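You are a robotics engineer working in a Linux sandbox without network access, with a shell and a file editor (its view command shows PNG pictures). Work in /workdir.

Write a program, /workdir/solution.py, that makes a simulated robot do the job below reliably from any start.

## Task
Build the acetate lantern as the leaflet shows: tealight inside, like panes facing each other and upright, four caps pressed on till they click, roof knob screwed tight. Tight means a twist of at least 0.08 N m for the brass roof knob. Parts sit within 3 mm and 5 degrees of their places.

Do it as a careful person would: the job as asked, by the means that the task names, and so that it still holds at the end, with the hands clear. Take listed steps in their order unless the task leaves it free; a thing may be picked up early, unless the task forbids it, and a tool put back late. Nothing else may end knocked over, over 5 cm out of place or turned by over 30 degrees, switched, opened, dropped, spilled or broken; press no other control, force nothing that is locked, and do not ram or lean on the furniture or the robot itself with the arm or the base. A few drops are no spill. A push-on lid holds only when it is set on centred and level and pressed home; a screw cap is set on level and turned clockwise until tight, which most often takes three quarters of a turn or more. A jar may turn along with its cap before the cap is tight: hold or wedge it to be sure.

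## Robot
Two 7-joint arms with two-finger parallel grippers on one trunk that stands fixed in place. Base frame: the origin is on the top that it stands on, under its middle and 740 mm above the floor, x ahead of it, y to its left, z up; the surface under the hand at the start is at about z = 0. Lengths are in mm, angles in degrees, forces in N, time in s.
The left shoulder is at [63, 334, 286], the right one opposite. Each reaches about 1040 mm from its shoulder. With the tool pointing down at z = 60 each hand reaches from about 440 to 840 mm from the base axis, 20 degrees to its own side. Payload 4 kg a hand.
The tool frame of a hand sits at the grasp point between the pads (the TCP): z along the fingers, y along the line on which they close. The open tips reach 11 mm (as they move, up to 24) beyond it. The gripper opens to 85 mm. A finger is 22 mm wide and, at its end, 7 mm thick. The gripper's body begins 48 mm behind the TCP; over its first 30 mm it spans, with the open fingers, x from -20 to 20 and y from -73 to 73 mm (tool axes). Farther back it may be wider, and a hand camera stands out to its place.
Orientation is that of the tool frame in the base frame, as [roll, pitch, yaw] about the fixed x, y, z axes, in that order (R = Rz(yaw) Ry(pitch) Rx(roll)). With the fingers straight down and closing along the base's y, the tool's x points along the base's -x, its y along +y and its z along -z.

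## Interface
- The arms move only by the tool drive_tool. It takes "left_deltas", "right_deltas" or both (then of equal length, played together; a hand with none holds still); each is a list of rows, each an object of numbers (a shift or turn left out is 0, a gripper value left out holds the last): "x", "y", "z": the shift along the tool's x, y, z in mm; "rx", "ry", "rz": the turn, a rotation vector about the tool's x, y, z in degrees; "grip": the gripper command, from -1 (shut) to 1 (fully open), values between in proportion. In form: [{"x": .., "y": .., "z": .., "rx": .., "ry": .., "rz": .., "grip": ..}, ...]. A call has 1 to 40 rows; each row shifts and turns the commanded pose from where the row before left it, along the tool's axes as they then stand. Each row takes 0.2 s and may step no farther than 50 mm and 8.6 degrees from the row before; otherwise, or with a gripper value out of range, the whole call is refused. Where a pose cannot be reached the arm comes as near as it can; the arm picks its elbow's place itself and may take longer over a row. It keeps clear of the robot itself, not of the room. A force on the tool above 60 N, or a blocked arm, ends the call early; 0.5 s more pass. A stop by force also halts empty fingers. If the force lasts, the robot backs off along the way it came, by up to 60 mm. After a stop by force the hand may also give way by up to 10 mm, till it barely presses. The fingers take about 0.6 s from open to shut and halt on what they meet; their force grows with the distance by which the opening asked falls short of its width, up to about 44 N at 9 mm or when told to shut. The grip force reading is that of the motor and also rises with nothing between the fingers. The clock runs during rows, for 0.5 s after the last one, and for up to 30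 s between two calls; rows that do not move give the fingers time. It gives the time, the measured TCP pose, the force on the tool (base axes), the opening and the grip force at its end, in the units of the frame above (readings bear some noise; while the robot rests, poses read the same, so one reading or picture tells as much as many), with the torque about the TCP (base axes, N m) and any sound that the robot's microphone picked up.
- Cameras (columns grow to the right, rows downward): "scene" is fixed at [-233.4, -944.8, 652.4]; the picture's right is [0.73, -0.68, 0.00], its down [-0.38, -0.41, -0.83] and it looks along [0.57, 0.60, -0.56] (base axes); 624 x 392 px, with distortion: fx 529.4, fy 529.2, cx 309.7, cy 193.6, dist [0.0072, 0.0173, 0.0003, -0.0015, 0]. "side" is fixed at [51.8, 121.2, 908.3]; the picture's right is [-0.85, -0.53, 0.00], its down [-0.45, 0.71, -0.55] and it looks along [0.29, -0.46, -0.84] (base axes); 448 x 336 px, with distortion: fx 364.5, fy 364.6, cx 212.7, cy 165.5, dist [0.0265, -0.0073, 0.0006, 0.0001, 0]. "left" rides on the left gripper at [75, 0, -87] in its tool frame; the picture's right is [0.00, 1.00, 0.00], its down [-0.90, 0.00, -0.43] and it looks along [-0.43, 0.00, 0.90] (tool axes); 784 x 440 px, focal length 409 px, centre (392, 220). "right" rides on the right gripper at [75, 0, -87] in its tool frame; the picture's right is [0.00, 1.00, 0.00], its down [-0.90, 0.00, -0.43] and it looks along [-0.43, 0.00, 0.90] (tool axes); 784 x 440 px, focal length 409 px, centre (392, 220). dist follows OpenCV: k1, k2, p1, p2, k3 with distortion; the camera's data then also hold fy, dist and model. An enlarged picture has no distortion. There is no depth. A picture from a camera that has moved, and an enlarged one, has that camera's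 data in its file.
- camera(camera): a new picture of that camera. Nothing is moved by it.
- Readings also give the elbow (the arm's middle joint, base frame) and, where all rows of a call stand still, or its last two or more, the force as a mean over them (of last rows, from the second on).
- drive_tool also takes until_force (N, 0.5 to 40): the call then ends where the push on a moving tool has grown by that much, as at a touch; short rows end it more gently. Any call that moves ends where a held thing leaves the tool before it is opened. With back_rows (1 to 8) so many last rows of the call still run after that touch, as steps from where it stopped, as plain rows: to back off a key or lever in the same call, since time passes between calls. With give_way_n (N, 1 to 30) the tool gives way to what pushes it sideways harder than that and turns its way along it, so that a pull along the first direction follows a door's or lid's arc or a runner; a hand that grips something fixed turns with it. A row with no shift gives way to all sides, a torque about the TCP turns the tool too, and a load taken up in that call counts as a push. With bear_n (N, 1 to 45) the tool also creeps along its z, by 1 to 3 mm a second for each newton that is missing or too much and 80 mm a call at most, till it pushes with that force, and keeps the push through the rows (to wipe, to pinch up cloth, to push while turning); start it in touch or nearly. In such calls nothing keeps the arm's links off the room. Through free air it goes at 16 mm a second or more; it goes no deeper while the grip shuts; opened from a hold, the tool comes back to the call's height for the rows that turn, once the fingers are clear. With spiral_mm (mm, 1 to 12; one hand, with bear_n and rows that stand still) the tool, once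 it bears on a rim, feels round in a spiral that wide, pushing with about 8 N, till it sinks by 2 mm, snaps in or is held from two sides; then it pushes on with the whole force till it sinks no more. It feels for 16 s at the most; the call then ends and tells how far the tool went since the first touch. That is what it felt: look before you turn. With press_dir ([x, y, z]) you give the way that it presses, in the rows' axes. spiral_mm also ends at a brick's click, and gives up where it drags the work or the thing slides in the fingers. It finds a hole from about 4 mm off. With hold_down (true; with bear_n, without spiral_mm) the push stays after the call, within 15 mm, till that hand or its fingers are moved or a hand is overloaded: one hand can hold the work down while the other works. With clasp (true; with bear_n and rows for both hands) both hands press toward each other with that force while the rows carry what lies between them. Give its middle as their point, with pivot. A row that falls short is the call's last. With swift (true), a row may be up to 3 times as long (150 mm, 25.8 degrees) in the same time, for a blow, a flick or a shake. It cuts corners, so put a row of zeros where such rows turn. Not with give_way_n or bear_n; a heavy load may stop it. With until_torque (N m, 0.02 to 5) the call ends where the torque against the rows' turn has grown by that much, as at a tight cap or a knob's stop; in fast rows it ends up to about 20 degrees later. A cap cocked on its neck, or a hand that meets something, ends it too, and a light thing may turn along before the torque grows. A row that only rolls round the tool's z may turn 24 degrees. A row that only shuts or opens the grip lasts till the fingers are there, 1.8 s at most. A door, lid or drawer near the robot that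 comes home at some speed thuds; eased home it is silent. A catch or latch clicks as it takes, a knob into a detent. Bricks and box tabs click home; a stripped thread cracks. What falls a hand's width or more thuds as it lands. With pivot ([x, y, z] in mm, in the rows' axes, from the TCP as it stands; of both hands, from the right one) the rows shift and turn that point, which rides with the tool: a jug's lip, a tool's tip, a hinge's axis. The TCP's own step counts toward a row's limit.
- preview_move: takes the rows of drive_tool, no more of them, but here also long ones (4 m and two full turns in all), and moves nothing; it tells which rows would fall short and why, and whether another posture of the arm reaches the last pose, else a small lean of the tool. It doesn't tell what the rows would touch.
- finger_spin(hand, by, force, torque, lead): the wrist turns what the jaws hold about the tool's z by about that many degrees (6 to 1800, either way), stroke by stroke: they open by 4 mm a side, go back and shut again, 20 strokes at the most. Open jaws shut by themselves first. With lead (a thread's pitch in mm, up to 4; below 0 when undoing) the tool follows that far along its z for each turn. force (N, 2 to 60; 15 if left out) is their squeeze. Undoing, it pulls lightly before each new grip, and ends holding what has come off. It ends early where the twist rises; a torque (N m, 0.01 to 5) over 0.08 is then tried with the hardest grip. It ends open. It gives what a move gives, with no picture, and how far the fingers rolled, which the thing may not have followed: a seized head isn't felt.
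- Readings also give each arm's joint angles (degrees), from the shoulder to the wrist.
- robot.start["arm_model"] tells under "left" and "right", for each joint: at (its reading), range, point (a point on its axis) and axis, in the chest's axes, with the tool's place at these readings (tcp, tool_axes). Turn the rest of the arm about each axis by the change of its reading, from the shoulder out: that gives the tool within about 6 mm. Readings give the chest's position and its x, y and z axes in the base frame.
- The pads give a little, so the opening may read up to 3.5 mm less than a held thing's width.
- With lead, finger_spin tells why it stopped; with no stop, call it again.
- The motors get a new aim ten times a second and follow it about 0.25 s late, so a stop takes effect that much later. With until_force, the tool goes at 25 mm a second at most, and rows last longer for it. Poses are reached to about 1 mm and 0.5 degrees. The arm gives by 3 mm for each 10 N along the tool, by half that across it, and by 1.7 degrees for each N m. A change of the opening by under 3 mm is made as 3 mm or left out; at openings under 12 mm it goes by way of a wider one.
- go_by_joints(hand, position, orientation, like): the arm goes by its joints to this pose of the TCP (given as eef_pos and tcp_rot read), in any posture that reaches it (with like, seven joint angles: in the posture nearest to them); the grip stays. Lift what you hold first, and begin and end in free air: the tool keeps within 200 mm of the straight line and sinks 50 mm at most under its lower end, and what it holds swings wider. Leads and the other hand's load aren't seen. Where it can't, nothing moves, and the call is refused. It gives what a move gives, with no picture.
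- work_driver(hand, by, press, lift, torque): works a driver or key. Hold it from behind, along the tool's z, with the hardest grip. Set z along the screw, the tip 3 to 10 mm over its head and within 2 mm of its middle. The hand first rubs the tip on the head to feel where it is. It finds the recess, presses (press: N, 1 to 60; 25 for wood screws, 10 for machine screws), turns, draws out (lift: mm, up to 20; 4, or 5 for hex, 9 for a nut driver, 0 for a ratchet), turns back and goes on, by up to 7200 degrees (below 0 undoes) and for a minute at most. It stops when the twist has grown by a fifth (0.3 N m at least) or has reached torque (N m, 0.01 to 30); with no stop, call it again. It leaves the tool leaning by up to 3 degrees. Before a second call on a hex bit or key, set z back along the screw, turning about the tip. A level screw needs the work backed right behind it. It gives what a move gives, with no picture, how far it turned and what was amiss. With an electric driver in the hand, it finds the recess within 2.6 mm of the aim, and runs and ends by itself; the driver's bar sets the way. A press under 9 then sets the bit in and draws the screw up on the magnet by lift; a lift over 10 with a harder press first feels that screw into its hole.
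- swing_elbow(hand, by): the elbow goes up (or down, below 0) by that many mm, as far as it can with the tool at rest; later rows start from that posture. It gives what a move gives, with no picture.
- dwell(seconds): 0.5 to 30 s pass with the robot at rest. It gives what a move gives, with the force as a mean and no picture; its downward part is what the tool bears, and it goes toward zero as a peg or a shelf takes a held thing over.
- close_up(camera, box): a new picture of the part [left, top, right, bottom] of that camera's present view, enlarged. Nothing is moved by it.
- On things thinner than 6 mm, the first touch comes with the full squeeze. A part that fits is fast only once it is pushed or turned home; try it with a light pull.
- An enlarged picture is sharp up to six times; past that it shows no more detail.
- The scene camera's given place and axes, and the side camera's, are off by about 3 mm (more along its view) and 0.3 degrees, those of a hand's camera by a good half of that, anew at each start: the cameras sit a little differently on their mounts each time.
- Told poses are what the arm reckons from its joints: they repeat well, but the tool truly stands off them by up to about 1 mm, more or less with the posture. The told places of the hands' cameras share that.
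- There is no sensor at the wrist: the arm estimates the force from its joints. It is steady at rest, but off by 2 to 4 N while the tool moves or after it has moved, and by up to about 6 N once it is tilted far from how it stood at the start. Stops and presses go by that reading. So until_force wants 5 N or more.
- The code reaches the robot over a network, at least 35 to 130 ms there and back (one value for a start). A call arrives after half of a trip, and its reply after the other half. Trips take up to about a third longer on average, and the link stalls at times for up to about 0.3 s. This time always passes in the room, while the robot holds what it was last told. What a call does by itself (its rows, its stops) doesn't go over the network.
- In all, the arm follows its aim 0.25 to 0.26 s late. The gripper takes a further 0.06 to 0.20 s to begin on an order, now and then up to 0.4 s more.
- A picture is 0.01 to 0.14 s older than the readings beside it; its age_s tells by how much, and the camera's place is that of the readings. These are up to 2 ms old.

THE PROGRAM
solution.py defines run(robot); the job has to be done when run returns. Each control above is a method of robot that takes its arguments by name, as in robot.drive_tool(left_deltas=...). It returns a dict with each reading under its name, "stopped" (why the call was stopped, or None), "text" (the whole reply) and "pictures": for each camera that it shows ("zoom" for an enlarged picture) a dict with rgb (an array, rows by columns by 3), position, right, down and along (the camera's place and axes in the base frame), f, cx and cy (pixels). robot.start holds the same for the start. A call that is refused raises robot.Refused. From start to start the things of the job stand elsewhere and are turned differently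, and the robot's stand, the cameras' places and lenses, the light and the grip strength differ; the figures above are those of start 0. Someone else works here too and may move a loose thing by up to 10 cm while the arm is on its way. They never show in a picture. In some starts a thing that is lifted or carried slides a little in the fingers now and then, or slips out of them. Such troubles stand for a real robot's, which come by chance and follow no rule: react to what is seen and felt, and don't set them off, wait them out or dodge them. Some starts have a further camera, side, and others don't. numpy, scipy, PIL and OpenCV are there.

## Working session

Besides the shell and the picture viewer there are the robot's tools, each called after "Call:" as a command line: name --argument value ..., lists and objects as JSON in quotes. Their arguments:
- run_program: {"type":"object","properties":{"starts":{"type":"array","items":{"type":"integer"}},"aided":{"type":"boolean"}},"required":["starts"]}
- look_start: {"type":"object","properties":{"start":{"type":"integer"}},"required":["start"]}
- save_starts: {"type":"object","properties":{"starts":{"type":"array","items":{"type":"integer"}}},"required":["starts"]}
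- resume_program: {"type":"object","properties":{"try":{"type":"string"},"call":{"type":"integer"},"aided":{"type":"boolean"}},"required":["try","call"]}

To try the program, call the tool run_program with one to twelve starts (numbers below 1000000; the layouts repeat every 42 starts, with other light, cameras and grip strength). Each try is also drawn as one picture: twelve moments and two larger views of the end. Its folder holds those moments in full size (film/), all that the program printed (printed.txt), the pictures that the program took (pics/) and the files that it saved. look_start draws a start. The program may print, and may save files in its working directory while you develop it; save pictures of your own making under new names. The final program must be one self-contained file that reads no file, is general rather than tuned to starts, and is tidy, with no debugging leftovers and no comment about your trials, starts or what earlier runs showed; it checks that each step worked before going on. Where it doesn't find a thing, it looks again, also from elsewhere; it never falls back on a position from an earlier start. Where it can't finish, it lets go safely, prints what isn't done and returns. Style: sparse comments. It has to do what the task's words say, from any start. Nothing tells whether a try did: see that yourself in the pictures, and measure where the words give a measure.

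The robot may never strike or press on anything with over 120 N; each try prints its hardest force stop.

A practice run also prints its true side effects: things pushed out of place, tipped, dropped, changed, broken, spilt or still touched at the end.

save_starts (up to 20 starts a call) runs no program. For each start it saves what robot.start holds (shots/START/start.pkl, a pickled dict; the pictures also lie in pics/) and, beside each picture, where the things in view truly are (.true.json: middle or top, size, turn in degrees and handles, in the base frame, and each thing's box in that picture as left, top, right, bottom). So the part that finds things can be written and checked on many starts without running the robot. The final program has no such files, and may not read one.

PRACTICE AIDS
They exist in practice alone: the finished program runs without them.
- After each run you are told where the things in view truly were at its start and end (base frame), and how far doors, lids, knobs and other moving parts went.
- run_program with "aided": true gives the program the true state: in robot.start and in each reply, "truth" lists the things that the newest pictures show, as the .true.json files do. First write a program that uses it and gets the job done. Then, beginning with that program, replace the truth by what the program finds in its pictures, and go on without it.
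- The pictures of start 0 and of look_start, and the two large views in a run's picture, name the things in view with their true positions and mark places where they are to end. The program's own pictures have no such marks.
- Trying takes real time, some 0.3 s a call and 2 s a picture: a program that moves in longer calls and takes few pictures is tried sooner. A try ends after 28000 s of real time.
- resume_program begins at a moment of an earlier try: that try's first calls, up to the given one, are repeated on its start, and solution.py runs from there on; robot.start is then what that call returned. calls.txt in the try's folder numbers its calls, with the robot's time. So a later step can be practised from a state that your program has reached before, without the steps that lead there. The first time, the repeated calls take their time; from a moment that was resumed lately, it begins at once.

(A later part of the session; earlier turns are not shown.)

```bash
cd /workdir && cat dev/d_arm.py dev/f_plan.py
```

```text
# ---------------------------------------------------------------- arms

def least_width(shape):
    """The fingers read less than this only when they do not hold the part."""
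    return max(shape.hold.width - 4.5, 0.7)


class Arm:
    """One arm: its reach, its commanded pose, its moves and its camera."""

    def __init__(self, robot, name):
        self.robot, self.name = robot, name
        model = robot.start["arm_model"][name]
        points = np.array(model["point"]) + robot.start["chest position"]
        self.shoulder = np.array([*points[0][:2], points[1][2]])
        self.upper, self.fore = norm(points[3] - points[1]), norm(points[5] - points[3])
        self.reach_of_hand = norm(np.array(model["tcp"]) - model["point"][5])
        self.sense = -np.sign(model["axis"][0][2])
        self.outward = np.sign(self.shoulder[1])
        self.load, self.held = None, None       # what the fingers hold, and its pose in the tool's frame
        self.parked, self.clicked = False, False
        self.read(robot.start)
        self.aim, self.mount, self.grey = self.pose, MOUNT, None
        self.calibrate(robot.start["pictures"][name])

    def read(self, reply):
        self.reply = reply
        self.pose = rigid(reply[self.name + "_eef_pos"])
        self.pose[:3, :3] = Rotation.from_euler("xyz", reply[self.name + "_tcp_rot"], degrees=True).as_matrix()
        self.width = reply[self.name + "_width"]
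        self.force = np.array(reply[self.name + "_ft_force"])
        self.clicked |= bool(re.search("heard:.*(snap|click)", reply["text"]))
        for m in re.findall("heard:.*", reply["text"]): log("HEARD", m, "t", reply["t"]) #dbg
        if self.load:
            self.load.pose = self.pose @ self.held
        return reply

    def calibrate(self, picture):
        """Finds how the camera sits on its mount from the open fingers' edges."""
        pads = Thing(OPEN_PADS, self.pose)
        if fit([pads], [View(picture, self.pose, MOUNT, self.width)], (1.5, 1.5, 2.5, 0.2, 0.2, 0.2), {0: 4, 1: 4, 2: 6},
               frame=self.pose @ rigid(MOUNT[:3, 3]), nearby=0) > 0.7:
            self.mount = inverse(pads.pose) @ self.pose @ MOUNT

    def look(self, points=None):
        """A picture from the hand's camera, enlarged round the points if any are given."""
        self.read(self.robot.dwell(seconds=0.5))
        picture = None
        if points is not None:
            local = carry(inverse(self.pose @ self.mount), points)
            pixels = np.clip(PICTURE / 2 + FOCAL * local[:, :2] / np.maximum(local[:, 2:], 1), 0, PICTURE)
            size = PICTURE * max(0.2, ((np.ptp(pixels, axis=0) + 24) / PICTURE).max())
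            if size[0] < 0.9 * PICTURE[0]:
                corner = np.clip((pixels.min(0) + pixels.max(0) - size) / 2, 0, PICTURE - size)
                reply = self.robot.close_up(camera=self.name, box=[int(v) for v in (*corner, *(corner + size))])
                picture = reply["pictures"]["zoom"]
        picture = picture or self.robot.camera(camera=self.name)["pictures"][self.name]
        return View(picture, self.pose, self.mount, self.width, self.grey, self.load)

    def posture(self, pose):
        """Joint angles with the elbow straight up, or None beyond the arm's length."""
        wrist = pose[:3, 3] - self.reach_of_hand * pose[:3, 2] - self.shoulder
        span = norm(wrist)
        if not self.upper - self.fore < span < self.upper + self.fore:
            return None
        elbow = np.arccos((span ** 2 - self.upper ** 2 - self.fore ** 2) / (2 * self.upper * self.fore))
        pitch = np.arccos(wrist[2] / span) - np.arcsin(self.fore * np.sin(elbow) / span)
        heading = np.arctan2(wrist[1], wrist[0])
        m = Rotation.from_euler("ZY", [heading, pitch + elbow]).as_matrix().T @ pose[:3, :3]
        return np.degrees([-heading, pitch, 0, elbow, -np.arctan2(m[1, 2], m[0, 2]),
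                           np.arccos(np.clip(m[2, 2], -1, 1)), np.arctan2(-m[2, 1], m[2, 0])])

    def slack(self, pose):
        """Degrees left to the nearest end of a joint's comfortable range; below 0 if out of reach."""
        q = self.posture(pose)
        if q is None:
            return -90.0
        return min(142 - q[3], q[3] - 24, 110 - q[5], q[5] - 14, 152 - abs(q[6]), 135 - abs(q[0]))

    def around(self, heading, radius, height, lean=0.0):
        angle = np.radians(heading)
        return tool_pose((*(self.shoulder[:2] + radius * np.array([np.cos(angle), np.sin(angle)])), height),
                         heading, lean)

    def lookout(self, heading):
        """A pose from which the camera looks straight down on the table."""
        return self.around(heading, 325, 410, -22)

    def rows(self, poses, opening=None):
        rows, before = [], self.aim
        for pose in poses:
            step = inverse(before) @ pose
            rows.append(dict(zip(("x", "y", "z", "rx", "ry", "rz"), map(float, [*step[:3, 3], *turn_of(step)]))))
            before = pose
        if opening is not None:
            rows[0]["grip"] = float(np.clip(opening / 42.5 - 1, -1, 1))
        return rows

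    def drive(self, poses, opening=None, **options):
        """Plays the poses as rows; tells why it stopped, or None."""
        self.parked = False
        for first in range(0, len(poses), 40):
            batch = poses[first:first + 40]
            reply = self.read(self.robot.drive_tool(**{self.name + "_deltas": self.rows(batch, opening)}, **options))
            stopped = reply["stopped"]
            if stopped and "row's line" in stopped:
                way = batch[-1][:3, 3] - self.aim[:3, 3]
                way /= norm(way) + 1e-9
                self.aim = shifted(batch[-1], way * (way @ (self.pose[:3, 3] - batch[-1][:3, 3])))
            elif stopped:
                log("STOP", stopped) #dbg
                self.aim = self.pose
            else:
                self.aim = batch[-1]
            if self.load and ("left the tool" in (stopped or "") or self.width < least_width(self.load.shape)):
                log("SLIP", self.load.shape.name, self.load.place, "t", reply["t"], "width", self.width) #dbg
                name, self.load = self.load.shape.name, None
                raise Trouble(f"the {name} slipped out of the {self.name} hand")
            if stopped:
                return stopped
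        return None

    def follow(self, poses, opening=None):
        """Moves through free air. Rows add up small errors, so the aim is then drawn towards the measured pose."""
        far = norm((poses[-1] - self.aim)[:3, 3]) > 120
        stopped = self.drive(poses, opening)
        miss = norm((self.pose - self.aim)[:3, 3])
        if miss > 3: log("MISS", self.name, ps(inverse(self.aim) @ self.pose), np.array(self.reply[self.name + "_joint angles"])) #dbg
        self.aim = blend(self.aim, self.pose, 0.8 if far else 0.45)
        if stopped or miss > 8:
            raise Trouble(f"the {self.name} arm did not get there: {stopped or 'out of reach'}")

    def move(self, pose, opening=None, step=45.0):
        self.follow(between(self.aim, pose, step), opening)

    def feel(self, pose, force, step=5.0):
        """Moves until it touches something; tells whether it did."""
        return self.drive(between(self.aim, pose, step), until_force=force) is not None

    def correct(self, pose):
        """Takes out what the arm stands off a pose."""
        self.aim = blend(self.aim, self.pose, 0.8)
        self.move(pose)

    def ease(self):
        """Takes back the push that is left after a touch."""
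        if self.pose[2, 3] > self.aim[2, 3] + 0.8:
            self.drive(between(self.aim, at_height(self.aim, self.pose[2, 3] - 0.4)))

    def grip(self, opening):
        self.drive([self.aim], opening)
        return self.width

    def jump(self, pose):
        """Goes to a pose by the joints and so takes up the elbow-up posture."""
        like = self.posture(pose) * [self.sense, 1, 1, 1, self.sense, 1, self.sense]
        angles = Rotation.from_matrix(pose[:3, :3]).as_euler("xyz", degrees=True)
        self.read(self.robot.go_by_joints(hand=self.name, position=pose[:3, 3].tolist(),
                                          orientation=angles.tolist(), like=like.tolist()))
        self.aim = self.pose

    def arc(self, start, end):
        """Poses that swing round the shoulder from start to end without passing the wrist's stop."""
        def polar(pose):
            offset = pose[:2, 3] - self.shoulder[:2]
            heading = np.degrees(np.arctan2(offset[1], offset[0]))
            roll = (self.posture(pose) if self.posture(pose) is not None else np.zeros(7))[6]
            twist = wrap(heading - yaw_of(pose) - roll) + roll
            return np.array([heading, norm(offset), pose[2, 3], twist, lean_of(pose)])

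        def place(heading, radius, height, twist, lean):
            return tool_pose(self.around(heading, radius, height)[:3, 3], heading - twist, lean)

        a, b = polar(start), polar(end)
        for count in range(1, 99):
            poses = [start] + [place(*(a + (b - a) * i / count)) for i in range(1, count)] + [end]
            if abs(b[3] - a[3]) < 30 * count and all(len(between(p, q)) == 1 for p, q in zip(poses, poses[1:])):
                return poses[1:]
        raise Trouble("no way round the shoulder")


# ---------------------------------------------------------------- planning

LEANS = (0, 8, -8, 15, -15, 22, -22, 30, -30)
STEEP = (38, -38, 46, -46, 54, -54)


def grasp_pose(hold, lean, side):
    """The tool's pose in a part's frame, with the finger tips' lowest corner at the hold's height."""
    edge = 11.0 if lean >= 0 else -11.0
    corner = (edge * max(0.35, 1 - abs(lean) / 35), side * hold.offset, hold.tips)
    return tool_pose(corner, 0, lean) @ rigid((-edge, 0, -finger_tip(hold.width)))


def likenesses(shape, pose):
    """The poses in which a part looks the same."""
    return [pose @ upright(0, 0, 0, yaw) for yaw in range(0, 360, shape.symmetry or 20)]


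def gap(a, b, enough=12.0):
    """Distance between two things, counted up to enough."""
    least = enough
    for solid, other in ((a, b), (b, a)):
        points = carry(inverse(solid.pose) @ other.pose, other.shape.skin)
        corners = solid.shape.corners
        points = points[((points > corners.min(0) - enough) & (points < corners.max(0) + enough)).all(1)]
        if len(points):
            least = min([least] + [body.distance(points).min() for body in solid.shape.solids])
    return least


def clearance(body, obstacles):
    """How near a thing comes to any of the obstacles, counted up to 12 mm."""
    low, high = body.corners.min(0) - 12, body.corners.max(0) + 12
    return min([12.0] + [gap(body, thing) for thing in obstacles
                         if (thing.corners.min(0) < high).all() and (thing.corners.max(0) > low).all()])


def headroom(things):
    """A height at which a load passes over these things, even if it has slid in the fingers."""
    return 25 + max([60.0] + [thing.corners[:, 2].max() for thing in things])


def seat_leans(shape):
    """The leans of the hand with which a part can be fitted; the knob is turned about the hand's axis."""
    return (0,) if shape is KNOB else LEANS


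def lying_hold(part):
    """How a part that has fallen over is gripped: across its waist, from above."""
    width = 2 * part.shape.corners[:, 1].max()
    waist = carry(part.pose, UP * part.shape.hold.waist)[2] - part.corners[:, 2].min()
    return Hold(width, min(85, width + 16), max(1.5, waist - 12))


Stance = collections.namedtuple("Stance", "cost pose way")
Plan = collections.namedtuple("Plan", "cost arm part hold grasp source goal")


class Planner:
    """Weighs the ways to take parts and set them down among the things as they now stand."""

    def __init__(self, arms, obstacles, clutter, shunned):
        self.arms, self.obstacles, self.clutter, self.shunned = arms, obstacles, clutter, shunned
        self.top = headroom(thing for thing in obstacles if thing.shape.colour)

    def crowding(self, tool, opening):
        """The share of the hand's lowest points that are over something other than the table or a known thing."""
        points = carry(tool, hand(opening).skin)
        cells = cell_of(points[points[:, 2] < 35])
        return self.clutter[tuple(cells.T)].sum() / (len(cells) + 1)

    def stance(self, arm, part, poses, grasp, opening=None, aslant=False):
        """Of a part's poses, the one at which the hand comes down most easily; None if there is none.

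        With aslant the hand may also come along its own axis.
        """
        opening = round(opening or part.shape.hold.opening)
        obstacles = [thing for thing in self.obstacles if thing is not part]
        ranked = []
        for pose in poses:
            tool = pose @ grasp
            if arm.slack(tool) < 0 or carry(tool, hand(opening).corners)[:, 2].min() < -0.5:
                continue
            cost = abs(arm.posture(tool)[6]) / 150 + 25 * self.crowding(tool, opening)
            cost += 6 * sum(apart(tool, bad) < 20 and norm(turn_of(inverse(bad) @ tool)) < 18 for bad in self.shunned)
            for way in [UP] + [tool[:3, 2] / tool[2, 2]] * (aslant and tilt_of(tool) > 12):
                slack = min(arm.slack(tool), arm.slack(shifted(tool, way * max(0, self.top - pose[2, 3]))))
                if slack > 0:
                    ranked.append(Stance(cost + 60 / (slack + 3) + norm(way - UP) * 3, pose, way))
        best = None
        for cost, pose, way in sorted(ranked, key=lambda entry: entry.cost):
            if best and cost > best.cost:
                break
            free = 12.0
            for height in (0, 20, 45, 80, 120, self.top - pose[2, 3]):
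                lifted = shifted(pose, way * max(0, height))
                free = min(free, clearance(Thing(hand(opening), lifted @ grasp), obstacles))
                if height > 20:
                    free = min(free, 4 + clearance(Thing(part.shape, lifted), [t for t in obstacles if not t.shape.colour]))
                if free < 1.2:
                    break
            else:
                cost += 8 / free - 8 / 12
                if best is None or cost < best.cost:
                    best = Stance(cost, pose, way)
        return best

    def carries(self, parts, goals, leans=LEANS):
        """For each part and each goal, the easiest way to bring it there with one grip: {(i, j): Plan}."""
        shape, plans = parts[0].shape, {}
        for lean, arm, side in itertools.product(leans, self.arms, (1, -1) if shape.hold.offset else (0,)):
            effort = abs(lean) / 8 + (0.5 if arm.parked else 0)
            pairs = [(i, j) for i in range(len(parts)) for j in range(len(goals))
                     if (i, j) not in plans or plans[i, j].cost > effort + 3]
            grasp = grasp_pose(shape.hold, lean, side)
            sources = {i: self.stance(arm, parts[i], likenesses(shape, levelled(parts[i].pose)), grasp,
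                                      aslant=shape.height < 70) for i in {i for i, _ in pairs}}
            targets = {j: self.stance(arm, parts[0], likenesses(shape, goals[j]), grasp)
                       for j in {j for i, j in pairs if sources[i]}}
            for i, j in pairs:
                if sources[i] and targets[j]:
                    cost = effort + sources[i].cost + targets[j].cost
                    if (i, j) not in plans or cost < plans[i, j].cost:
                        plans[i, j] = Plan(cost, arm, parts[i], shape.hold, grasp, sources[i], j)
        return plans

    def pairing(self, parts, goals):
        """The carry to begin with when every part is to reach a goal of its own; None if none is possible."""
        plans = self.carries(parts, goals, seat_leans(parts[0].shape))
        costs = [[plans[i, j].cost if (i, j) in plans else 200 for j in range(len(goals))] for i in range(len(parts))]
        chosen = [plans[pair] for pair in zip(*linear_sum_assignment(costs)) if pair in plans]
        return max(chosen, key=lambda plan: plan.cost if plan.cost < 12 else -plan.cost, default=None)

    def spots(self, shape, count=10):
        """Poses on the bare table with room for a part and the fingers, spread over where the arms work well."""
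        free = (~self.clutter).astype(np.uint8)
        for thing in self.obstacles:
            free[::2, ::2][thing.distance(CHART[::2, ::2] + UP * 8) < 0] = 0
        room = cv2.distanceTransform(np.pad(free, 1), cv2.DIST_L2, 3)[1:-1, 1:-1] * CELL
        wide = (room > shape.radius + 28) & (CHART[..., 0] < 500)

        def awkwardness(place):
            slacks = [arm.slack(tool_pose(place + UP * 20, np.degrees(np.arctan2(*(place - arm.shoulder)[1::-1]))))
                      for arm in self.arms]
            return abs(place[1]) / 60 - min(max(slacks), 25) - min(room[tuple(cell_of(place))], 110) / 6

        spots = []
        for place in sorted(CHART[::10, ::10][wide[::10, ::10]], key=awkwardness):
            if len(spots) < count and all(norm(place - other[:3, 3]) > 70 for other in spots):
                spots.append(upright(*place))
        return spots

    def stages(self, shape, goals):
        """Spots from which a part can be brought to one of the goals, the best first."""
        stand_ins = [Thing(shape, spot) for spot in self.spots(shape) if shape not in PANES.values()]
        plans = self.carries(stand_ins, goals, seat_leans(shape)).values() if stand_ins else []
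        return [thing.pose for thing in dict.fromkeys(plan.part for plan in sorted(plans, key=lambda p: p.cost))][:6]

    def staging(self, parts, goals):
        """A carry to a spot, for parts that cannot get to their goals with one grip."""
        plans = self.carries(parts, self.stages(parts[0].shape, goals), LEANS + STEEP).values()
        return min(plans, key=lambda plan: plan.cost, default=None)

    def release(self, arm, part, held, opening, spots):
        """Where to let go of a part so that it comes out as near upright as can be: a stance and its tilt."""
        axis = held[:3, 2]
        ideal = -np.degrees(np.arctan2(axis[0], -axis[2]))
        for short in np.arange(0, 1 if part.shape is POST else 101, 10):
            lean = ideal - np.sign(ideal) * short
            if not -72 < lean < 55:
                continue
            pose = tool_pose((0, 0, 0), 0, lean) @ held
            lowest = carry(pose, part.shape.corners)[:, 2].min()
            floor = min(lowest, carry(pose @ inverse(held), hand(round(opening)).corners)[:, 2].min())
            pose = shifted(pose, -np.r_[carry(pose, UP * part.shape.hold.waist)[:2], floor])
            for spot in spots * bool(lowest - floor < 6):
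                poses = [spot @ upright(0, 0, 0, yaw) @ pose for yaw in range(0, 360, 30)]
                if target := self.stance(arm, part, poses, inverse(held), opening):
                    return target, short
        return None, None

    def righting(self, part, spots):
        """The grip on a fallen part by which it can be turned farthest towards upright."""
        hold, frame, plans = lying_hold(part), footing(part), []
        for lean, arm, yaw in itertools.product((0, 15, 30, -15, -30, -45), self.arms, (0, 180)):
            grasp = grasp_pose(hold, lean, 0)
            source = self.stance(arm, part, [frame @ upright(0, 0, 0, yaw)], grasp, hold.opening, aslant=True)
            if source:
                target, tilt = self.release(arm, part, inverse(source.pose @ grasp) @ part.pose, hold.opening, spots)
                if target:
                    cost = abs(lean) / 8 + source.cost + target.cost + max(0, tilt - 20) / 2 + tilt / 10
                    plans.append(Plan(cost, arm, part, hold, grasp, source, None))
        return min(plans, key=lambda plan: plan.cost, default=None)
```

```bash
cd /workdir && cat dev/g_job.py dev/z_debug.py; cat dev/t14.py dev/t15.py
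```

```text
# ---------------------------------------------------------------- the job

Seat = collections.namedtuple("Seat", "name shape pose depth guides")
POST_SPREAD = 0.3       # posts go this far outward in their sockets, which leaves the panes more room
RETRIES = [(0, 0), (0, 0), (0.8, 0), (-0.8, 0), (0, 0.7), (0, -0.7), (1.5, 0), (-1.5, 0)]
PATIENCE = 6
POSTS = [f"post {n + 1}" for n in range(4)]
STEPS = [
    [Seat("tealight", TEALIGHT, upright(0, 0, DECK), 8, ["base"])],
    [Seat(POSTS[n], POST, upright(*CORNERS[n, :2], DECK - SOCKET), SOCKET, ["base"]) for n in range(4)],
    *[[Seat(f"pane {n + 1}", PANES[colour], upright(0, 0, DECK, 90 * n) @ upright(0, PITCH), EAVES - DECK,
            [POSTS[n], POSTS[(n + 1) % 4]]) for n in sides] for colour, sides in (("green", (0, 2)), ("red", (1, 3)))],
    [Seat("top frame", FRAME, upright(0, 0, EAVES), 19, POSTS)],
    [Seat(f"cap {n + 1}", CAP, upright(*CORNERS[n, :2], EAVES + 10), 9, [POSTS[n]]) for n in range(4)],
    [Seat("roof", ROOF, upright(0, 0, EAVES + 3), 7, ["top frame"])],
    [Seat("knob", KNOB, upright(0, 0, EAVES + 53), 11, ["roof"])],
]


def crown(thing, depth=21):
    """The corners of a thing's upper part."""
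    corners = thing.shape.corners
    return carry(thing.pose, corners[corners[:, 2] > thing.shape.height - depth])


def around(points, margin):
    return np.vstack([points + margin * np.array(way) for way in ((1, 0, 0), (-1, 0, 0), (0, 1, 0), (0, -1, 0))])


class Job:
    def __init__(self, robot):
        self.robot = robot
        self.arms = [Arm(robot, name) for name in ("left", "right")]
        self.fixed = [Thing(ARM_BASE, upright(*arm.shoulder[:2])) for arm in self.arms]
        self.fixed += [Thing(POLE, np.eye(4)), Thing(BACKDROP, np.eye(4))]
        self.loose, self.built, self.spurned = [], {}, []
        self.bare, self.tight = None, False

    def things(self, *but):
        return [thing for thing in self.loose + list(self.built.values()) if thing not in but]

    def top(self):
        """A height at which a load passes over everything, even if it has slid in the fingers."""
        return 25 + max([60.0] + [carry(t.pose, t.shape.corners)[:, 2].max() for t in self.things()])

    def planner(self):
        return Planner(self.arms, self.fixed + self.things(), self.top(), self.bare)

    def open_seats(self):
        return [seats for step in STEPS if (seats := [seat for seat in step if seat.name not in self.built])]

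    # ------------------------------------------------------------ moving about

    def travel(self, arm, pose, opening=None):
        for other in self.arms:
            if other is not arm and not other.parked:
                self.park(other)
        self.swing(arm, pose, opening)

    def swing(self, arm, pose, opening=None):
        """Goes up, over everything that stands about, and down to pose."""
        def aloft(tool):
            points = carry(tool, hand(2).corners)
            if arm.load:
                points = np.vstack([points, carry(tool @ arm.held, arm.load.shape.corners)])
            return raised(tool, max(0.0, self.top() - points[:, 2].min()))

        start, end = aloft(arm.aim), aloft(pose)
        poses = (between(arm.aim, start) + [start]) * bool(start[2, 3] > arm.aim[2, 3] + 1)
        poses += arm.arc(start, end)
        poses += ([end] + between(end, pose)) * bool(end[2, 3] > pose[2, 3] + 1)
        arm.follow(poses, None if arm.load else opening)

    def park(self, arm):
        self.swing(arm, arm.lookout(60 * arm.outward), 85)
        arm.parked = True

    def unfold(self):
        for arm in self.arms:
            arm.move(at_height(arm.aim, 380))
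        for arm in self.arms[::-1]:
            arm.jump(arm.lookout(-60))
        self.arms[1].parked = True

    # ------------------------------------------------------------ looking

    def survey(self):
        """Looks over the table until the lantern and all parts that it still lacks are found."""
        views = []
        for headings in ((-60, -20, 20, 60), (40, 0, -40, -85)):
            for arm in self.arms:
                fresh = []
                for heading in headings:
                    self.travel(arm, arm.lookout(heading), 85)
                    arm.parked = heading == 60 * arm.outward
                    fresh.append(arm.look())
                if arm.grey is None:
                    arm.grey = grey_of(fresh)
                for view in fresh:
                    view.grey = arm.grey
                views += fresh
            dump_survey(views, self) #dbg
            if not self.take_stock(Chart(views)):
                break
        if "base" not in self.built:
            raise Trouble("the lantern's base is not to be seen")

    def take_stock(self, chart):
        """Finds the lantern and the loose parts; returns the shapes that are missing."""
        wanted = collections.Counter(seat.shape for seats in self.open_seats() for seat in seats)
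        wanted.subtract(arm.load.shape for arm in self.arms if arm.load)
        chart.cover(self.fixed[:-1])
        self.find_base(chart)
        racks = chart.search(collections.Counter([PANE_RACK]), [PANE_RACK])
        racks += chart.search(collections.Counter([POST_RACK]), [POST_RACK])
        self.loose = racks + [part for rack in racks for part in chart.racked(wanted, rack, self.spurned)]
        self.loose += chart.search(wanted, [FRAME, ROOF, POST], self.spurned)
        self.loose += chart.search(wanted, [TEALIGHT, CAP, KNOB], self.spurned)
        self.bare = chart.bare()
        log("STOCK missing", [(s.name, n) for s, n in wanted.items() if n > 0]) #dbg
        return list(+wanted) + [BASE] * ("base" not in self.built)

    def find_base(self, chart):
        if not self.built:
            for base in chart.search(collections.Counter([BASE]), [BASE]):
                self.built["base"] = base
            return
        lantern = list(self.built.values())
        known = [thing.pose for thing in lantern]
        best = None
        for move in [np.eye(4)] + self.base_moves(chart):
            for thing, pose in zip(lantern, known):
                thing.pose = move @ pose
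            share = fit(lantern, chart.views, (6, 6, 0, 0, 0, 4), {0: 8, 1: 8, 5: 5}, chart.known)
            log("   lantern", ps(lantern[0].pose), share) #dbg
            if best is None or share > best[0] + 0.03:
                best = share, [thing.pose for thing in lantern]
        for thing, pose in zip(lantern, best[1]):
            thing.pose = pose
        chart.cover(lantern)

    def base_moves(self, chart):
        """Moves that would bring the lantern to where its base or top frame shows."""
        part = self.built.get("top frame", self.built["base"])
        was = levelled(part.pose)
        return [pose @ inverse(was) for thing in chart.candidates(part.shape, upright(0, 0, was[2, 3]), 3)
                for pose in likenesses(part.shape, thing.pose)
                if apart(pose, was) < 160 and abs(wrap(yaw_of(pose) - yaw_of(was))) < 70]

    def find_lantern(self, view, others=()):
        group = list(self.built.values())
        before = group[0].pose.copy() #dbg
        share = fit(group, [view], (4, 4, 0.3, 0, 0, 2), {0: 5, 1: 5}, [*self.things(), *others])
        debug("lantern", view, group, [*self.things(), *others], share, ps(inverse(before) @ group[0].pose)) #dbg
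        if share < 0.5:
            raise Trouble("the lantern is not where it was")

    def find_load(self, arm, view, doubt_z):
        """Measures how the load sits in the fingers; it may have slid down."""
        load, trials = arm.load, []
        grip = rigid((0, load.shape.hold.offset, load.shape.hold.tips + 10))
        for drop in np.arange(0, min(25, load.shape.height - load.shape.hold.tips), 3.0):
            load.pose = raised(view.tool @ arm.held, -drop)
            share = fit([load], [view], (1, 0.3, 1.5 if drop else doubt_z, 0.1, 0.3, 0.2 * bool(load.shape.symmetry)),
                        {0: 2, 1: 1, 2: 2 * bool(drop)}, self.things(), load.pose @ grip, nearby=1)
            trials.append((share - 0.06 * bool(drop), load.pose))
            if trials[0][0] > 0.87:
                break
        share, load.pose = max(trials, key=lambda trial: trial[0])
        debug("load", view, [load], self.things(), share, ps(inverse(view.tool @ arm.held) @ load.pose), np.array([t[0] for t in trials]), "t", arm.reply["t"]) #dbg
        arm.held = inverse(view.tool) @ load.pose
        view.nearby[1].pose = load.pose

    def vantage(self, arm, hover, guides):
        """A pose near hover from which the camera sees the guides past the fingers and their load."""
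        sights = [crown(guide) for guide in guides]
        best = None
        for ahead, aside, up in itertools.product((0, 35, 70), (0, 40, -40, 85, -85, 130, -130), (0, 45)):
            tool = shifted(hover, carry(upright(0, 0, 0, yaw_of(hover)), (ahead, aside, up)))
            if arm.slack(tool) < 0 or clearance(tool, round(arm.width), self.fixed) < 5:
                continue
            view = View(BLANK, tool, arm.mount, arm.width, load=Thing(arm.load.shape, tool @ arm.held))
            seen = [min(0.75, view.clear(points, view.nearby, 3).mean()) for points in sights]
            merit = min(seen) + np.mean(seen) - norm(np.array([ahead, aside, up])) / 250
            if best is None or merit > best[0]:
                best = merit, tool
        return best[1] if best else hover

    def goal(self, seat):
        """Where a part is to end, going by the parts that guide it."""
        nominal = levelled(self.built["base"].pose) @ seat.pose
        if seat.guides == ["base"]:
            return nominal
        places = np.array([carry(self.built[name].pose, (0, 0, self.built[name].shape.height - 15))
                           for name in seat.guides])
        if len(places) == 1:
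            yaw = wrap(yaw_of(self.built[seat.guides[0]].pose) - yaw_of(nominal), 90)
        else:
            spokes = carry(inverse(nominal), places) - carry(inverse(nominal), places.mean(0))
            yaw = np.mean(wrap(np.degrees(np.arctan2(spokes[:, 1], spokes[:, 0])), 45))
        return upright(*places.mean(0)[:2], nominal[2, 3], yaw_of(nominal) + yaw)

    # ------------------------------------------------------------ handling parts

    def take(self, plan):
        arm, part, hold = plan.arm, plan.part, plan.part.shape.hold
        part.pose = plan.source
        tool = part.pose @ plan.grasp
        self.travel(arm, at_height(tool, max(self.top() + 20, tool[2, 3] + 60)), hold.opening)
        view = arm.look(around(carry(part.pose, part.shape.corners), 14))
        tilt = 3 * (part.shape in PANES.values())
        turn = 3 * bool(part.shape.symmetry)
        before = part.pose.copy() #dbg
        share = fit([part], [view], (4, 4, 0.5, tilt, 0, turn), {0: 7, 1: 7, 3: tilt}, self.things(), raised(part.pose, 7))
        colour = agreement(part, [view], self.things())
        debug("take", view, [part], self.things(), share, colour, ps(inverse(before) @ part.pose)) #dbg
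        if share < 0.7 or colour < 0.2:
            self.spurned.append(Thing(part.shape, plan.source))
            raise Trouble(f"the {part.shape.name} is not where it was")
        stand = upright(*carry(part.pose, (0, 0, 7))[:2], plan.source[2, 3], yaw_of(part.pose))
        tool = stand @ plan.grasp
        arm.move(at_height(tool, arm.aim[2, 3]))
        poised = raised(tool, part.shape.height - hold.tips + 12)
        blocked = arm.feel(poised, 9)
        if not blocked:
            arm.correct(poised)
        if blocked or arm.feel(tool, 9):
            raise Trouble(f"the fingers met something on their way down to the {part.shape.name}")
        arm.held = inverse(arm.pose) @ stand
        arm.held[1, 3] = plan.grasp[1, 3]
        width = arm.grip(0)
        log("grip", width, "err", ps(inverse(tool) @ arm.pose), arm.force, "t", arm.reply["t"]) #dbg
        if not least_width(part.shape) < width < hold.width + 2:
            raise Trouble(f"the fingers missed the {part.shape.name}")
        self.loose.remove(part)
        arm.load = part
        arm.move(raised(arm.aim, 22), step=8)

    def let_go(self, arm):
        part, arm.load = arm.load, None
        arm.grip(part.shape.hold.opening)
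        arm.move(raised(arm.aim, max(70, self.top() + 20 - arm.aim[2, 3])))
        return part

    def set_down(self, arm, pose):
        """Stands the load on the table."""
        self.travel(arm, at_height(pose, self.top()) @ inverse(arm.held))
        self.find_load(arm, arm.look(around(carry(arm.load.pose, arm.load.shape.corners), 25)), 0.7)
        if not arm.feel(raised(pose, 10) @ inverse(arm.held), 6):
            arm.feel(raised(pose, -5) @ inverse(arm.held), 6, 1.3)
        arm.ease()
        arm.load.pose = levelled(arm.load.pose, 0)
        self.loose.append(self.let_go(arm))

    def put(self, arm, seat, target):
        part, guides = arm.load, [self.built[name] for name in seat.guides]
        likeness = inverse(self.goal(seat)) @ target

        def tool(height, aside=(0, 0)):
            return self.goal(seat) @ likeness @ upright(*aside, height) @ inverse(arm.held)

        def height():
            return part.place[2] - self.goal(seat)[2, 3]

        def off(): return ps(inverse(self.goal(seat) @ likeness) @ arm.pose @ arm.held) #dbg

        self.travel(arm, self.vantage(arm, at_height(target, self.top()) @ inverse(arm.held), guides))
        view = arm.look(around(np.vstack([crown(guide) for guide in guides]), 25))
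        self.find_lantern(view)
        for guide in guides:
            if guide.shape is not BASE:
                before = guide.pose.copy() #dbg
                share = fit([guide], [view], (0.6, 0.6, 0, 0.2, 0.2, 1), None, self.things(), raised(guide.pose, guide.shape.height - 15))
                debug("guide", view, [guide], self.things(), share, ps(inverse(before) @ guide.pose)) #dbg
        above = at_height(tool(0), arm.aim[2, 3])
        arm.follow(between(arm.aim, above) + between(above, tool(min(height(), seat.depth + 25))))
        if arm.feel(tool(seat.depth + 8), 6, 3):
            arm.move(raised(arm.aim, 6))

        outward = carry(inverse(self.goal(seat) @ likeness), self.built["base"].place)[:2] * -POST_SPREAD / PITCH
        doubt_z, arm.clicked = 0.7, False
        for aside in RETRIES:
            rim = carry(self.goal(seat), (0, 0, seat.depth))[None]
            view = arm.look(np.vstack([around(carry(part.pose, part.shape.corners), 4), around(rim, 32)]))
            self.find_load(arm, view, doubt_z)
            before = guides[0].pose.copy() #dbg
            share = fit(guides, [view], (0.8, 0.8, 0, 0, 0, 0.1), None, self.things())
            debug("near", view, guides, self.things(), share, ps(inverse(before) @ guides[0].pose)) #dbg
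            log("sight", off()) #dbg
            if height() > seat.depth - 2.5:
                arm.move(tool(seat.depth + 3, aside), step=3)
                log("poise", off(), arm.force) #dbg
            touched = height() > seat.depth - 4 and arm.feel(tool(seat.depth - 5, aside), 6, 1.3)
            log("enter", touched, off(), arm.force) #dbg
            touched = touched or (height() > 9 and arm.feel(tool(4), 9))
            touched = touched or arm.feel(tool(-5, outward * (part.shape is POST)), 6, 1.3)
            log("seat", touched, off(), arm.force) #dbg
            if height() < (seat.depth - 3 if seat.depth < 10 else 4) or (part.shape is KNOB and height() < seat.depth + 2):
                break
            if abs(height() - seat.depth) < 4:
                arm.held, doubt_z = arm.held @ upright(0, 0, seat.depth - height()), 0.1
            arm.move(raised(arm.aim, 6))
        else:
            raise Trouble(f"the {part.shape.name} does not go in")
        if part.shape is KNOB:
            self.screw(arm, self.goal(seat) @ likeness)
        elif part.shape is CAP:
            for force in (26, 34, 40):
                if not arm.clicked:
                    arm.feel(raised(arm.aim, -22), force, 2)
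                    log("press", force, arm.clicked, off(), arm.force) #dbg
                    arm.ease()
        arm.ease()
        self.let_go(arm)

        view = arm.look(around(np.vstack([carry(part.pose, part.shape.corners), *map(crown, guides)]), 8))
        self.find_lantern(view, [part])
        part.pose = self.goal(seat) @ likeness
        share = fit([part], [view], (1.5, 1.5, 0.1, 0.05, 0.05, 2 * bool(part.shape.symmetry)), {0: 2, 1: 2}, self.things())
        debug("check", view, [part], self.things(), share, agreement(part, [view], self.things()), ps(inverse(self.goal(seat) @ likeness) @ part.pose)) #dbg
        if share < 0.6:
            raise Trouble(f"the {part.shape.name} did not stay in its place")
        self.built[seat.name] = part

    def screw(self, arm, goal):
        log("knob on", ps(inverse(goal) @ arm.pose @ arm.held), arm.force) #dbg
        for _ in range(2):
            arm.read(self.robot.finger_spin(hand=arm.name, by=1800, force=20, torque=0.15, lead=1.5))
            arm.aim = arm.pose
            log("spin", ps(inverse(goal) @ arm.pose @ arm.held), arm.reply["stopped"], arm.reply["text"].split("chest axes")[-1][50:].replace("\n", "|"), arm.reply["text"][:300].replace("\n", "|")) #dbg

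    # ------------------------------------------------------------ the whole job

    def advance(self, seats):
        """Brings one part to one of the seats, or to a spot from which it can get there."""
        shape, goals = seats[0].shape, [self.goal(seat) for seat in seats]
        leans = (0,) if shape is KNOB else LEANS
        arm = next((arm for arm in self.arms if arm.load), None)
        planner = self.planner()
        if arm is None:
            parts = [thing for thing in self.loose if thing.shape is shape]
            if not parts:
                raise Trouble(f"no {shape.name} is to be seen")
            plan = planner.pairing(parts, goals, leans)
            if plan:
                seats, goals = [seats[plan.goal]], [goals[plan.goal]]
            else:
                plan = min(planner.carries(parts, planner.stages(shape, goals, leans)).values(), default=None,
                           key=lambda plan: plan.cost)
            if plan is None:
                raise Trouble(f"the {shape.name} is out of reach")
            log("==", [s.name for s in seats], plan.arm.name, round(lean_of(plan.grasp)), round(plan.cost, 1), "t", plan.arm.reply["t"]) #dbg
            self.take(plan)
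            arm = plan.arm
        grasp = inverse(arm.held)
        if abs(lean_of(grasp)) < max(leans) + 5:
            for seat, goal in zip(seats, goals):
                if target := planner.stance(arm, arm.load, likenesses(shape, goal), grasp):
                    return self.put(arm, seat, target.pose)
        for spot in planner.stages(shape, goals, leans):
            if target := planner.stance(arm, arm.load, likenesses(shape, spot), grasp):
                log("stage", target.pose[:3, 3]) #dbg
                return self.set_down(arm, target.pose)
        raise Trouble(f"there is no place for the {shape.name}")

    def withdraw(self):
        """Takes the hands up from wherever they were stopped."""
        for arm in self.arms:
            arm.read(self.robot.dwell(seconds=0.5))
            arm.aim = arm.pose
            if not arm.parked:
                if not arm.load:
                    arm.grip(min(85, arm.width + 8))
                arm.drive(between(arm.aim, raised(arm.aim, max(20, self.top() + 40 - arm.aim[2, 3])), 15))

    def build(self):
        self.unfold()
        for attempt in range(PATIENCE):
            try:
                if attempt:
                    self.withdraw()
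                self.survey()
                while self.open_seats():
                    self.advance(self.open_seats()[0])
                break
            except (Trouble, self.robot.Refused) as trouble:
                log("TROUBLE", trouble) #dbg
                print(f"Trying again: {trouble}.")
                if "to be seen" in str(trouble): break #dbg
        for arm in self.arms:
            self.park(arm)


def run(robot):
    Job(robot).build()


import pickle, time #dbg
np.set_printoptions(precision=2, suppress=True, linewidth=170) #dbg
def ps(T): return np.r_[T[:3,3],Rotation.from_matrix(T[:3,:3]).as_euler('xyz',degrees=True)] #dbg
_n=[0]; _f=open('log.txt','w') #dbg
def log(*a): #dbg
    s=' '.join(('%.2f'%x if isinstance(x,float) else '['+' '.join('%.2f'%v for v in x.ravel())+']' if isinstance(x,np.ndarray) else str(x)) for x in a) #dbg
    _f.write(s+'\n'); _f.flush() #dbg
def debug(tag,view,things,others,*info): #dbg
    _n[0]+=1; log(' ',_n[0],tag,things[0].shape.name if things else '',*info) #dbg
    pickle.dump(dict(tag=tag,png=cv2.imencode('.png',view.rgb)[1],f=view.f,c=view.centre+.5,tool=view.tool,mount=inverse(view.tool)@view.camera,opening=view.opening,things=[(t.shape.name,t.pose) for t in things],others=[(t.shape.name,t.pose) for t in others if t not in things]),open('d%03d.pkl'%_n[0],'wb')) #dbg
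_s=[0] #dbg
def dump_survey(views,job): #dbg
    _s[0]+=1 #dbg
    pickle.dump(dict(views=[(cv2.imencode('.png',v.rgb)[1],v.f,v.centre+.5,v.tool,inverse(v.tool)@v.camera,v.opening,v.grey,[(t.shape.name,t.pose) for t in v.nearby[1:]]) for v in views],built={k:(t.shape.name,t.pose) for k,t in job.built.items()},loads=[a.load.shape.name for a in job.arms if a.load]),open('s%02d.pkl'%_s[0],'wb')) #dbg
# offline stock-taking on saved surveys
for f in 'a_geom b_shapes c_vision c2_find d_arm f_plan g_job dbg sim'.split(): exec(open(f'/workdir/dev/{f}.py').read())
sys.path.append("."); import truth_tab, time
VERB='-v' in sys.argv
def log(*a):
    if VERB or a[0].startswith('STOCK'): print(*[round(x,2) if isinstance(x,float) else x for x in a])
for run in [a for a in sys.argv[1:] if a!='-v']:
    n=int(run.split('start')[1])
    V=[v for t,v in load_views(f'runs/{run}/survey.pkl')]
    for idx in((0,4,5),(1,2,3)):
        g=grey_of([V[i] for i in idx])
        for i in idx: V[i].grey=g
    T=from_truth(truth_tab.things(n%42))
    job=Job(FakeRobot(n)); t0=time.time(); job.take_stock(Chart(V)); print(run,'time %.1f'%(time.time()-t0))
    for t in job.things():
        c=[o for o in T if o.shape is t.shape]
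        print(' ',t.shape.name,np.array(t.proof),'%.1f'%min([apart(o.pose,t.pose) for o in c]) if c else t.place,end=';')
    print()
# offline planning of whole jobs from the truth
for f in 'a_geom b_shapes c_vision c2_find d_arm f_plan g_job dbg sim'.split(): exec(open(f'/workdir/dev/{f}.py').read())
sys.path.append("."); import truth_tab, time
def log(*a): pass
for n in map(int,sys.argv[1:]):
    job=Job(FakeRobot(n)); T=from_truth(truth_tab.things(n)); job.built['base']=next(t for t in T if t.shape is BASE); job.loose=[t for t in T if t.shape is not BASE]
    job.bare=(CHART[...,0]>20)&(CHART[...,0]<535)&(CHART[...,1]<420)&(CHART[...,1]>min(t.place[1] for t in T)-60)
    out=[]; t0=time.time()
    while job.open_seats():
        seats=job.open_seats()[0]; shape=seats[0].shape
        parts=[t for t in job.loose if t.shape is shape]
        if not parts: break
        goals=[job.goal(s) for s in seats]; P=job.planner(); plan=P.pairing(parts,goals,LEANS)
        if plan is None:
            if os.environ.get('WHY'):
                print(n,shape.name,'base',ps(job.built['base'].pose)[[0,1,5]].round(),'parts',[ps(p.pose)[[0,1,5]].round() for p in parts],'goals',[g[:2,3].round() for g in goals])
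                for arm in job.arms:
                    for nm,poses in [('src',levelled(p.pose)) for p in parts]+[('tgt',g) for g in goals]:
                        print('  ',arm.name,nm,[l for l in (0,8,-8,15,-15,22,-22,30,-30,38,-38,45,-45,52,-52,60,-60) if P.stance(arm,parts[0],likenesses(shape,poses),grasp_pose(shape.hold,l,0))], 'slack',round(max(arm.slack(q@grasp_pose(shape.hold,l,0)) for q in likenesses(shape,poses) for l in LEANS)))
            st=P.stages(shape,goals,LEANS); pl=min(P.carries(parts,st).values(),default=None,key=lambda p:p.cost) if st else None
            out.append(f'{shape.name}:'+('STAGE' if pl else 'NONE')+str(parts[0].place[:2].round())); part,j=parts[0],0
        else:
            part,j=plan.part,plan.goal; out.append(f'{plan.arm.name[0]}{lean_of(plan.grasp):.0f}/{plan.cost:.0f}')
        part.pose=goals[j]; job.loose.remove(part); job.built[seats[j].name]=part
    print(n,'%.0fs'%(time.time()-t0),' '.join(out),flush=True)
```

View /workdir/start0/pics/000_scene.png

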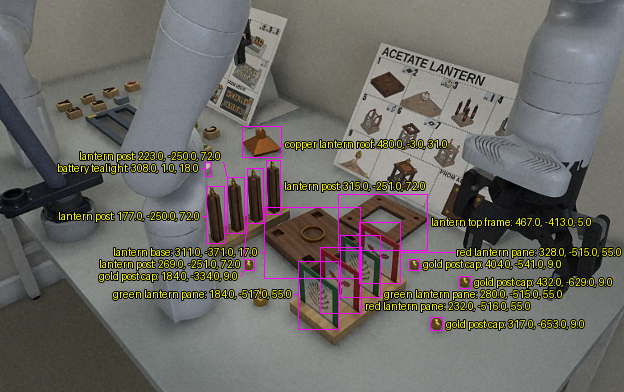

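```bash
cd /workdir && cat dev/dbg.py dev/sim.py show.py; ls runs | tail -12; cat runs/023_start15/log.txt | grep -v cand | head -70
```

```text
import pickle, json, glob, sys, os
np.set_printoptions(precision=2,suppress=True,linewidth=170)
def cam_of(p):
    C=np.eye(4); C[:3,:3]=Rotation.from_matrix(np.array([p['right'],p['down'],p['along']]).T).as_matrix(); C[:3,3]=p['position']; return C
def file_view(f,opening=85):
    p=json.load(open(f.replace('.png','.json'))); p['rgb']=cv2.imread(f)[:,:,::-1].copy()
    return View(p,cam_of(p)@inverse(MOUNT),MOUNT,opening)
def draw(view,things,others=(),k=1,fing=True):
    im=cv2.resize(view.rgb[:,:,::-1],None,fx=k,fy=k,interpolation=cv2.INTER_CUBIC)
    for t in things:
        P,_=edge_points(t,view,[view.fingers]*fing+[o for o in others if o is not t])
        for u in (view.project(carry(t.pose,P))+0.5)*k-0.5: cv2.circle(im,tuple(int(round(x*16)) for x in u),10,(255,255,0),-1,cv2.LINE_AA,4)
    return im
def tile(ims,cols,out='/tmp/m.png',scale=1):
    h=max(i.shape[0] for i in ims);w=max(i.shape[1] for i in ims)
    W=np.zeros((h*((len(ims)+cols-1)//cols),w*cols,3),np.uint8)
    for k,i in enumerate(ims): W[h*(k//cols):h*(k//cols)+i.shape[0],w*(k%cols):w*(k%cols)+i.shape[1]]=i
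    cv2.imwrite(out,cv2.resize(W,None,fx=scale,fy=scale,interpolation=cv2.INTER_AREA))
def ps(T): return np.r_[T[:3,3],Rotation.from_matrix(T[:3,:3]).as_euler('xyz',degrees=True)]
def load_views(f):
    return [(t,View(p,T,M,o)) for t,p,T,M,o in pickle.load(open(f,'rb'))]
class FakeRobot:
    def __init__(s,n): s.start=pickle.load(open(f'shots/{n}/start.pkl','rb'))
KIND={'lantern base':BASE,'lantern post':POST,'battery tealight':TEALIGHT,'green lantern pane':PANES['green'],'red lantern pane':PANES['red'],'lantern top frame':FRAME,'copper lantern roof':ROOF,'gold post cap':CAP,'brass roof knob':KNOB}
def from_truth(T):
    out=[Thing(KIND[t['name']],upright(*t['centre'][:2],t['foot_top_z'][0],t['yaw'])) for t in T if t['name'] in KIND]
    for rack,names in((POST_RACK,('post',)),(PANE_RACK,('green pane','red pane'))):
        P=np.array([t.place for t in out if t.shape.name in names])
        if len(P)==4:
            u=np.linalg.svd(P-P.mean(0))[2][0]; out.append(Thing(rack,upright(*P.mean(0)[:2],0,np.degrees(np.arctan2(u[1],u[0])))))
    return out
import sys
for f in 'a_geom b_shapes c_vision dbg'.split(): exec(open(f'/workdir/dev/{f}.py').read())
SH={s.name:s for s in [v for v in globals().values() if isinstance(v,Shape)]+list(PANES.values())}
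def load(run,n):
    d=pickle.load(open(f'/workdir/runs/{run}/d{int(n):03d}.pkl','rb'))
    v=View(dict(rgb=cv2.imdecode(d['png'],1),f=d['f'],cx=d['c'][0],cy=d['c'][1]),d['tool'],d['mount'],d['opening'])
    mk=lambda L:[Thing(SH[n],p) for n,p in L if n in SH]
    return v,mk(d['things']),mk(d['others']),d['tag']
if __name__=='__main__':
    cols,scale=int(sys.argv[1]),float(sys.argv[2]); ims=[]
    for a in sys.argv[3:]:
        if '_' in a: run=a; continue
        v,T,O,tag=load(run,a.strip('r')); im=draw(v,[] if 'r' in a else T,T+O); cv2.putText(im,f'{run} {a} {tag}',(4,16),0,.55,(0,255,255),1); ims.append(im)
    tile(ims,cols,scale=scale)
018_start9
019_start9
020_start9
021_start1
021_start15
021_start16
022_start15
022_start16
023_start1
023_start15
023_start16
023_start2
STOCK missing []
== ['tealight'] left 15 7.60 t 29.60
  1 take tealight 0.95 0.70 [-0.74 -0.35 -1.32 -0.00 0.00 -0.00]
grip 36.70 err [-0.17 -0.08 0.45 -0.30 -0.40 -0.00] [0.60 2.30 1.80] t 82.50
  2 lantern base 0.98 [-0.27 0.28 0.36 -0.00 -0.00 -0.03]
  3 load tealight 0.91 [-0.21 -0.04 -1.85 0.02 -0.80 -0.00] [0.91] t 93.80
  4 near base 0.93 [-0.06 -0.01 -0.00 -0.00 0.00 -0.08]
sight [-0.50 0.05 14.59 0.02 -0.80 0.05]
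poise [-0.28 0.44 10.81 0.31 0.11 0.07] [0.20 2.30 -0.90]
enter False [0.40 -0.13 3.01 -0.07 -0.10 0.08] [0.10 2.10 -0.50]
seat True [0.32 -0.34 -0.89 -0.07 -0.10 0.08] [-0.20 4.70 0.20]
  5 lantern base 0.98 [-0.48 -0.13 -0.05 -0.00 0.00 0.12]
  6 check tealight 0.99 0.80 [1.01 -0.10 -0.02 -0.00 -0.01 0.00]
== ['post 3'] right 0 5.50 t 65.70
  7 take post 0.91 0.58 [0.30 1.09 -0.31 0.00 -0.00 -0.18]
grip 18.00 err [-0.69 -0.12 -0.56 -0.20 0.00 -0.07] [0.00 1.00 2.40] t 124.50
  8 lantern base 0.99 [1.12 0.58 0.31 -0.00 0.00 -0.07]
  9 load post 0.91 [-0.48 0.35 -0.80 -0.03 -0.18 -0.02] [0.91] t 135.50
  10 near base 0.94 [-0.11 0.03 0.00 -0.00 -0.00 -0.05]
sight [-0.81 -0.17 19.48 -0.13 -0.28 0.26]
poise [0.68 -0.41 14.98 -0.13 -0.28 0.26] [0.30 -1.50 1.20]
enter False [-0.44 -0.51 7.47 -0.13 0.12 0.26] [-0.40 0.30 1.20]
seat True [-0.22 -0.32 -0.32 -0.13 0.22 0.26] [-0.30 -0.10 2.40]
  11 lantern base 0.96 [0.06 0.18 -0.08 0.00 -0.00 -0.04]
  12 check post 0.88 0.90 [-0.17 -0.28 -0.02 -0.01 0.00 0.20]
== ['post 4'] right 0 4.30 t 144.60
  13 take post 0.92 0.46 [-0.02 1.18 -0.21 -0.00 -0.00 -0.63]
grip 18.00 err [0.06 -0.04 0.24 0.00 -0.10 -0.19] [-1.70 -1.40 1.30] t 158.00
  14 lantern base 0.91 [0.06 -0.68 -0.50 -0.00 -0.00 -0.04]
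  15 load post 0.95 [-0.25 0.02 -0.76 0.05 -0.18 0.04] [0.95] t 167.70
  16 near base 0.90 [-0.50 0.23 -0.00 -0.00 -0.00 0.09]
sight [0.05 -0.40 19.50 -0.05 -0.18 0.20]
poise [0.15 -0.40 15.30 -0.05 -0.18 0.20] [0.00 -0.50 1.20]
enter False [0.55 0.06 7.00 0.05 -0.18 0.20] [-0.10 -0.80 1.40]
seat True [0.35 -0.03 0.30 0.05 -0.18 0.20] [0.50 -0.40 2.30]
  17 lantern base 0.96 [-0.00 0.35 0.01 -0.00 -0.00 -0.01]
  18 check post 0.88 0.91 [-0.17 -0.40 0.01 -0.03 -0.00 -0.31]
== ['post 2'] right 0 3.70 t 176.10
  19 take post 0.90 0.91 [1.36 0.18 -0.36 -0.00 0.00 -0.77]
grip 18.00 err [-0.04 0.03 0.34 0.20 -0.10 0.03] [-0.10 0.40 0.60] t 189.10
  20 lantern base 0.89 [0.97 -0.11 0.10 0.00 -0.00 0.23]
  21 load post 0.92 [-0.22 -0.32 -1.17 -0.00 -0.14 -0.03] [0.92] t 198.30
  22 near base 0.95 [-0.49 0.22 0.00 0.00 -0.00 -0.07]
sight [-0.11 0.04 18.88 0.40 -0.04 0.00]
poise [0.03 1.14 15.28 0.40 -0.04 0.00] [-0.80 -0.50 2.20]
enter False [0.14 0.03 6.68 -0.10 0.06 0.00] [-0.90 0.30 0.50]
seat True [-0.18 -0.56 -0.12 -0.10 0.06 0.00] [-0.70 -0.30 2.20]
  23 lantern base 0.82 [0.03 -0.14 0.21 0.00 -0.00 -0.10]
  24 check post 0.85 0.92 [0.14 -0.09 -0.02 -0.06 -0.00 -0.85]
== ['post 1'] right 0 3.60 t 207.10
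  25 take post 0.87 0.91 [1.21 -0.15 -0.25 -0.00 -0.00 -0.93]
grip 18.00 err [-0.20 -0.41 0.34 0.20 -0.20 -0.05] [-1.00 1.00 1.50] t 218.10
  26 lantern base 0.83 [-0.95 -0.24 -0.52 0.00 -0.00 -0.76]
  27 load post 0.90 [-0.52 -0.34 -0.66 0.06 -0.07 0.04] [0.90] t 227.30
  28 near base 0.94 [0.61 -0.08 -0.00 0.00 0.00 0.53]
sight [-0.87 -1.09 20.41 -0.24 0.03 -0.77]
poise [0.53 -0.94 15.31 -0.24 0.03 -0.27] [0.00 0.20 1.40]
enter True [0.44 -0.63 10.91 -0.24 0.03 -0.27] [-0.40 0.00 1.20]
seat True [0.44 -0.63 10.91 -0.24 0.03 -0.27] [-0.40 0.00 1.20]
  29 load post 0.87 [0.32 0.17 -0.08 0.12 0.33 0.02] [0.87 0.83 0.57 0.55 0.52 0.50 0.42 0.43 0.41] t 232.50
  30 near base 0.92 [0.13 0.22 -0.00 0.00 0.00 0.22]
sight [0.85 0.38 18.22 0.28 0.26 -0.48]
poise [0.24 0.40 15.52 0.28 0.26 0.02] [0.70 0.90 0.50]
enter False [0.64 -0.17 6.22 -0.22 -0.24 0.02] [-0.20 0.10 1.80]
seat True [0.45 -0.37 1.32 -0.22 -0.14 0.02] [-0.60 -1.00 2.50]
  31 lantern base 0.82 [0.07 -0.18 0.01 0.00 0.00 0.12]
  32 check post 0.87 0.91 [0.14 -0.35 0.00 -0.06 -0.01 -0.24]
== ['pane 1'] right 0 4.80 t 241.60
  33 take green pane 0.81 0.38 [0.81 -0.46 -0.02 0.13 -0.00 0.15]
grip 1.90 err [-0.14 0.62 -0.02 -0.30 0.00 0.18] [1.80 1.00 0.60] t 254.20
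```

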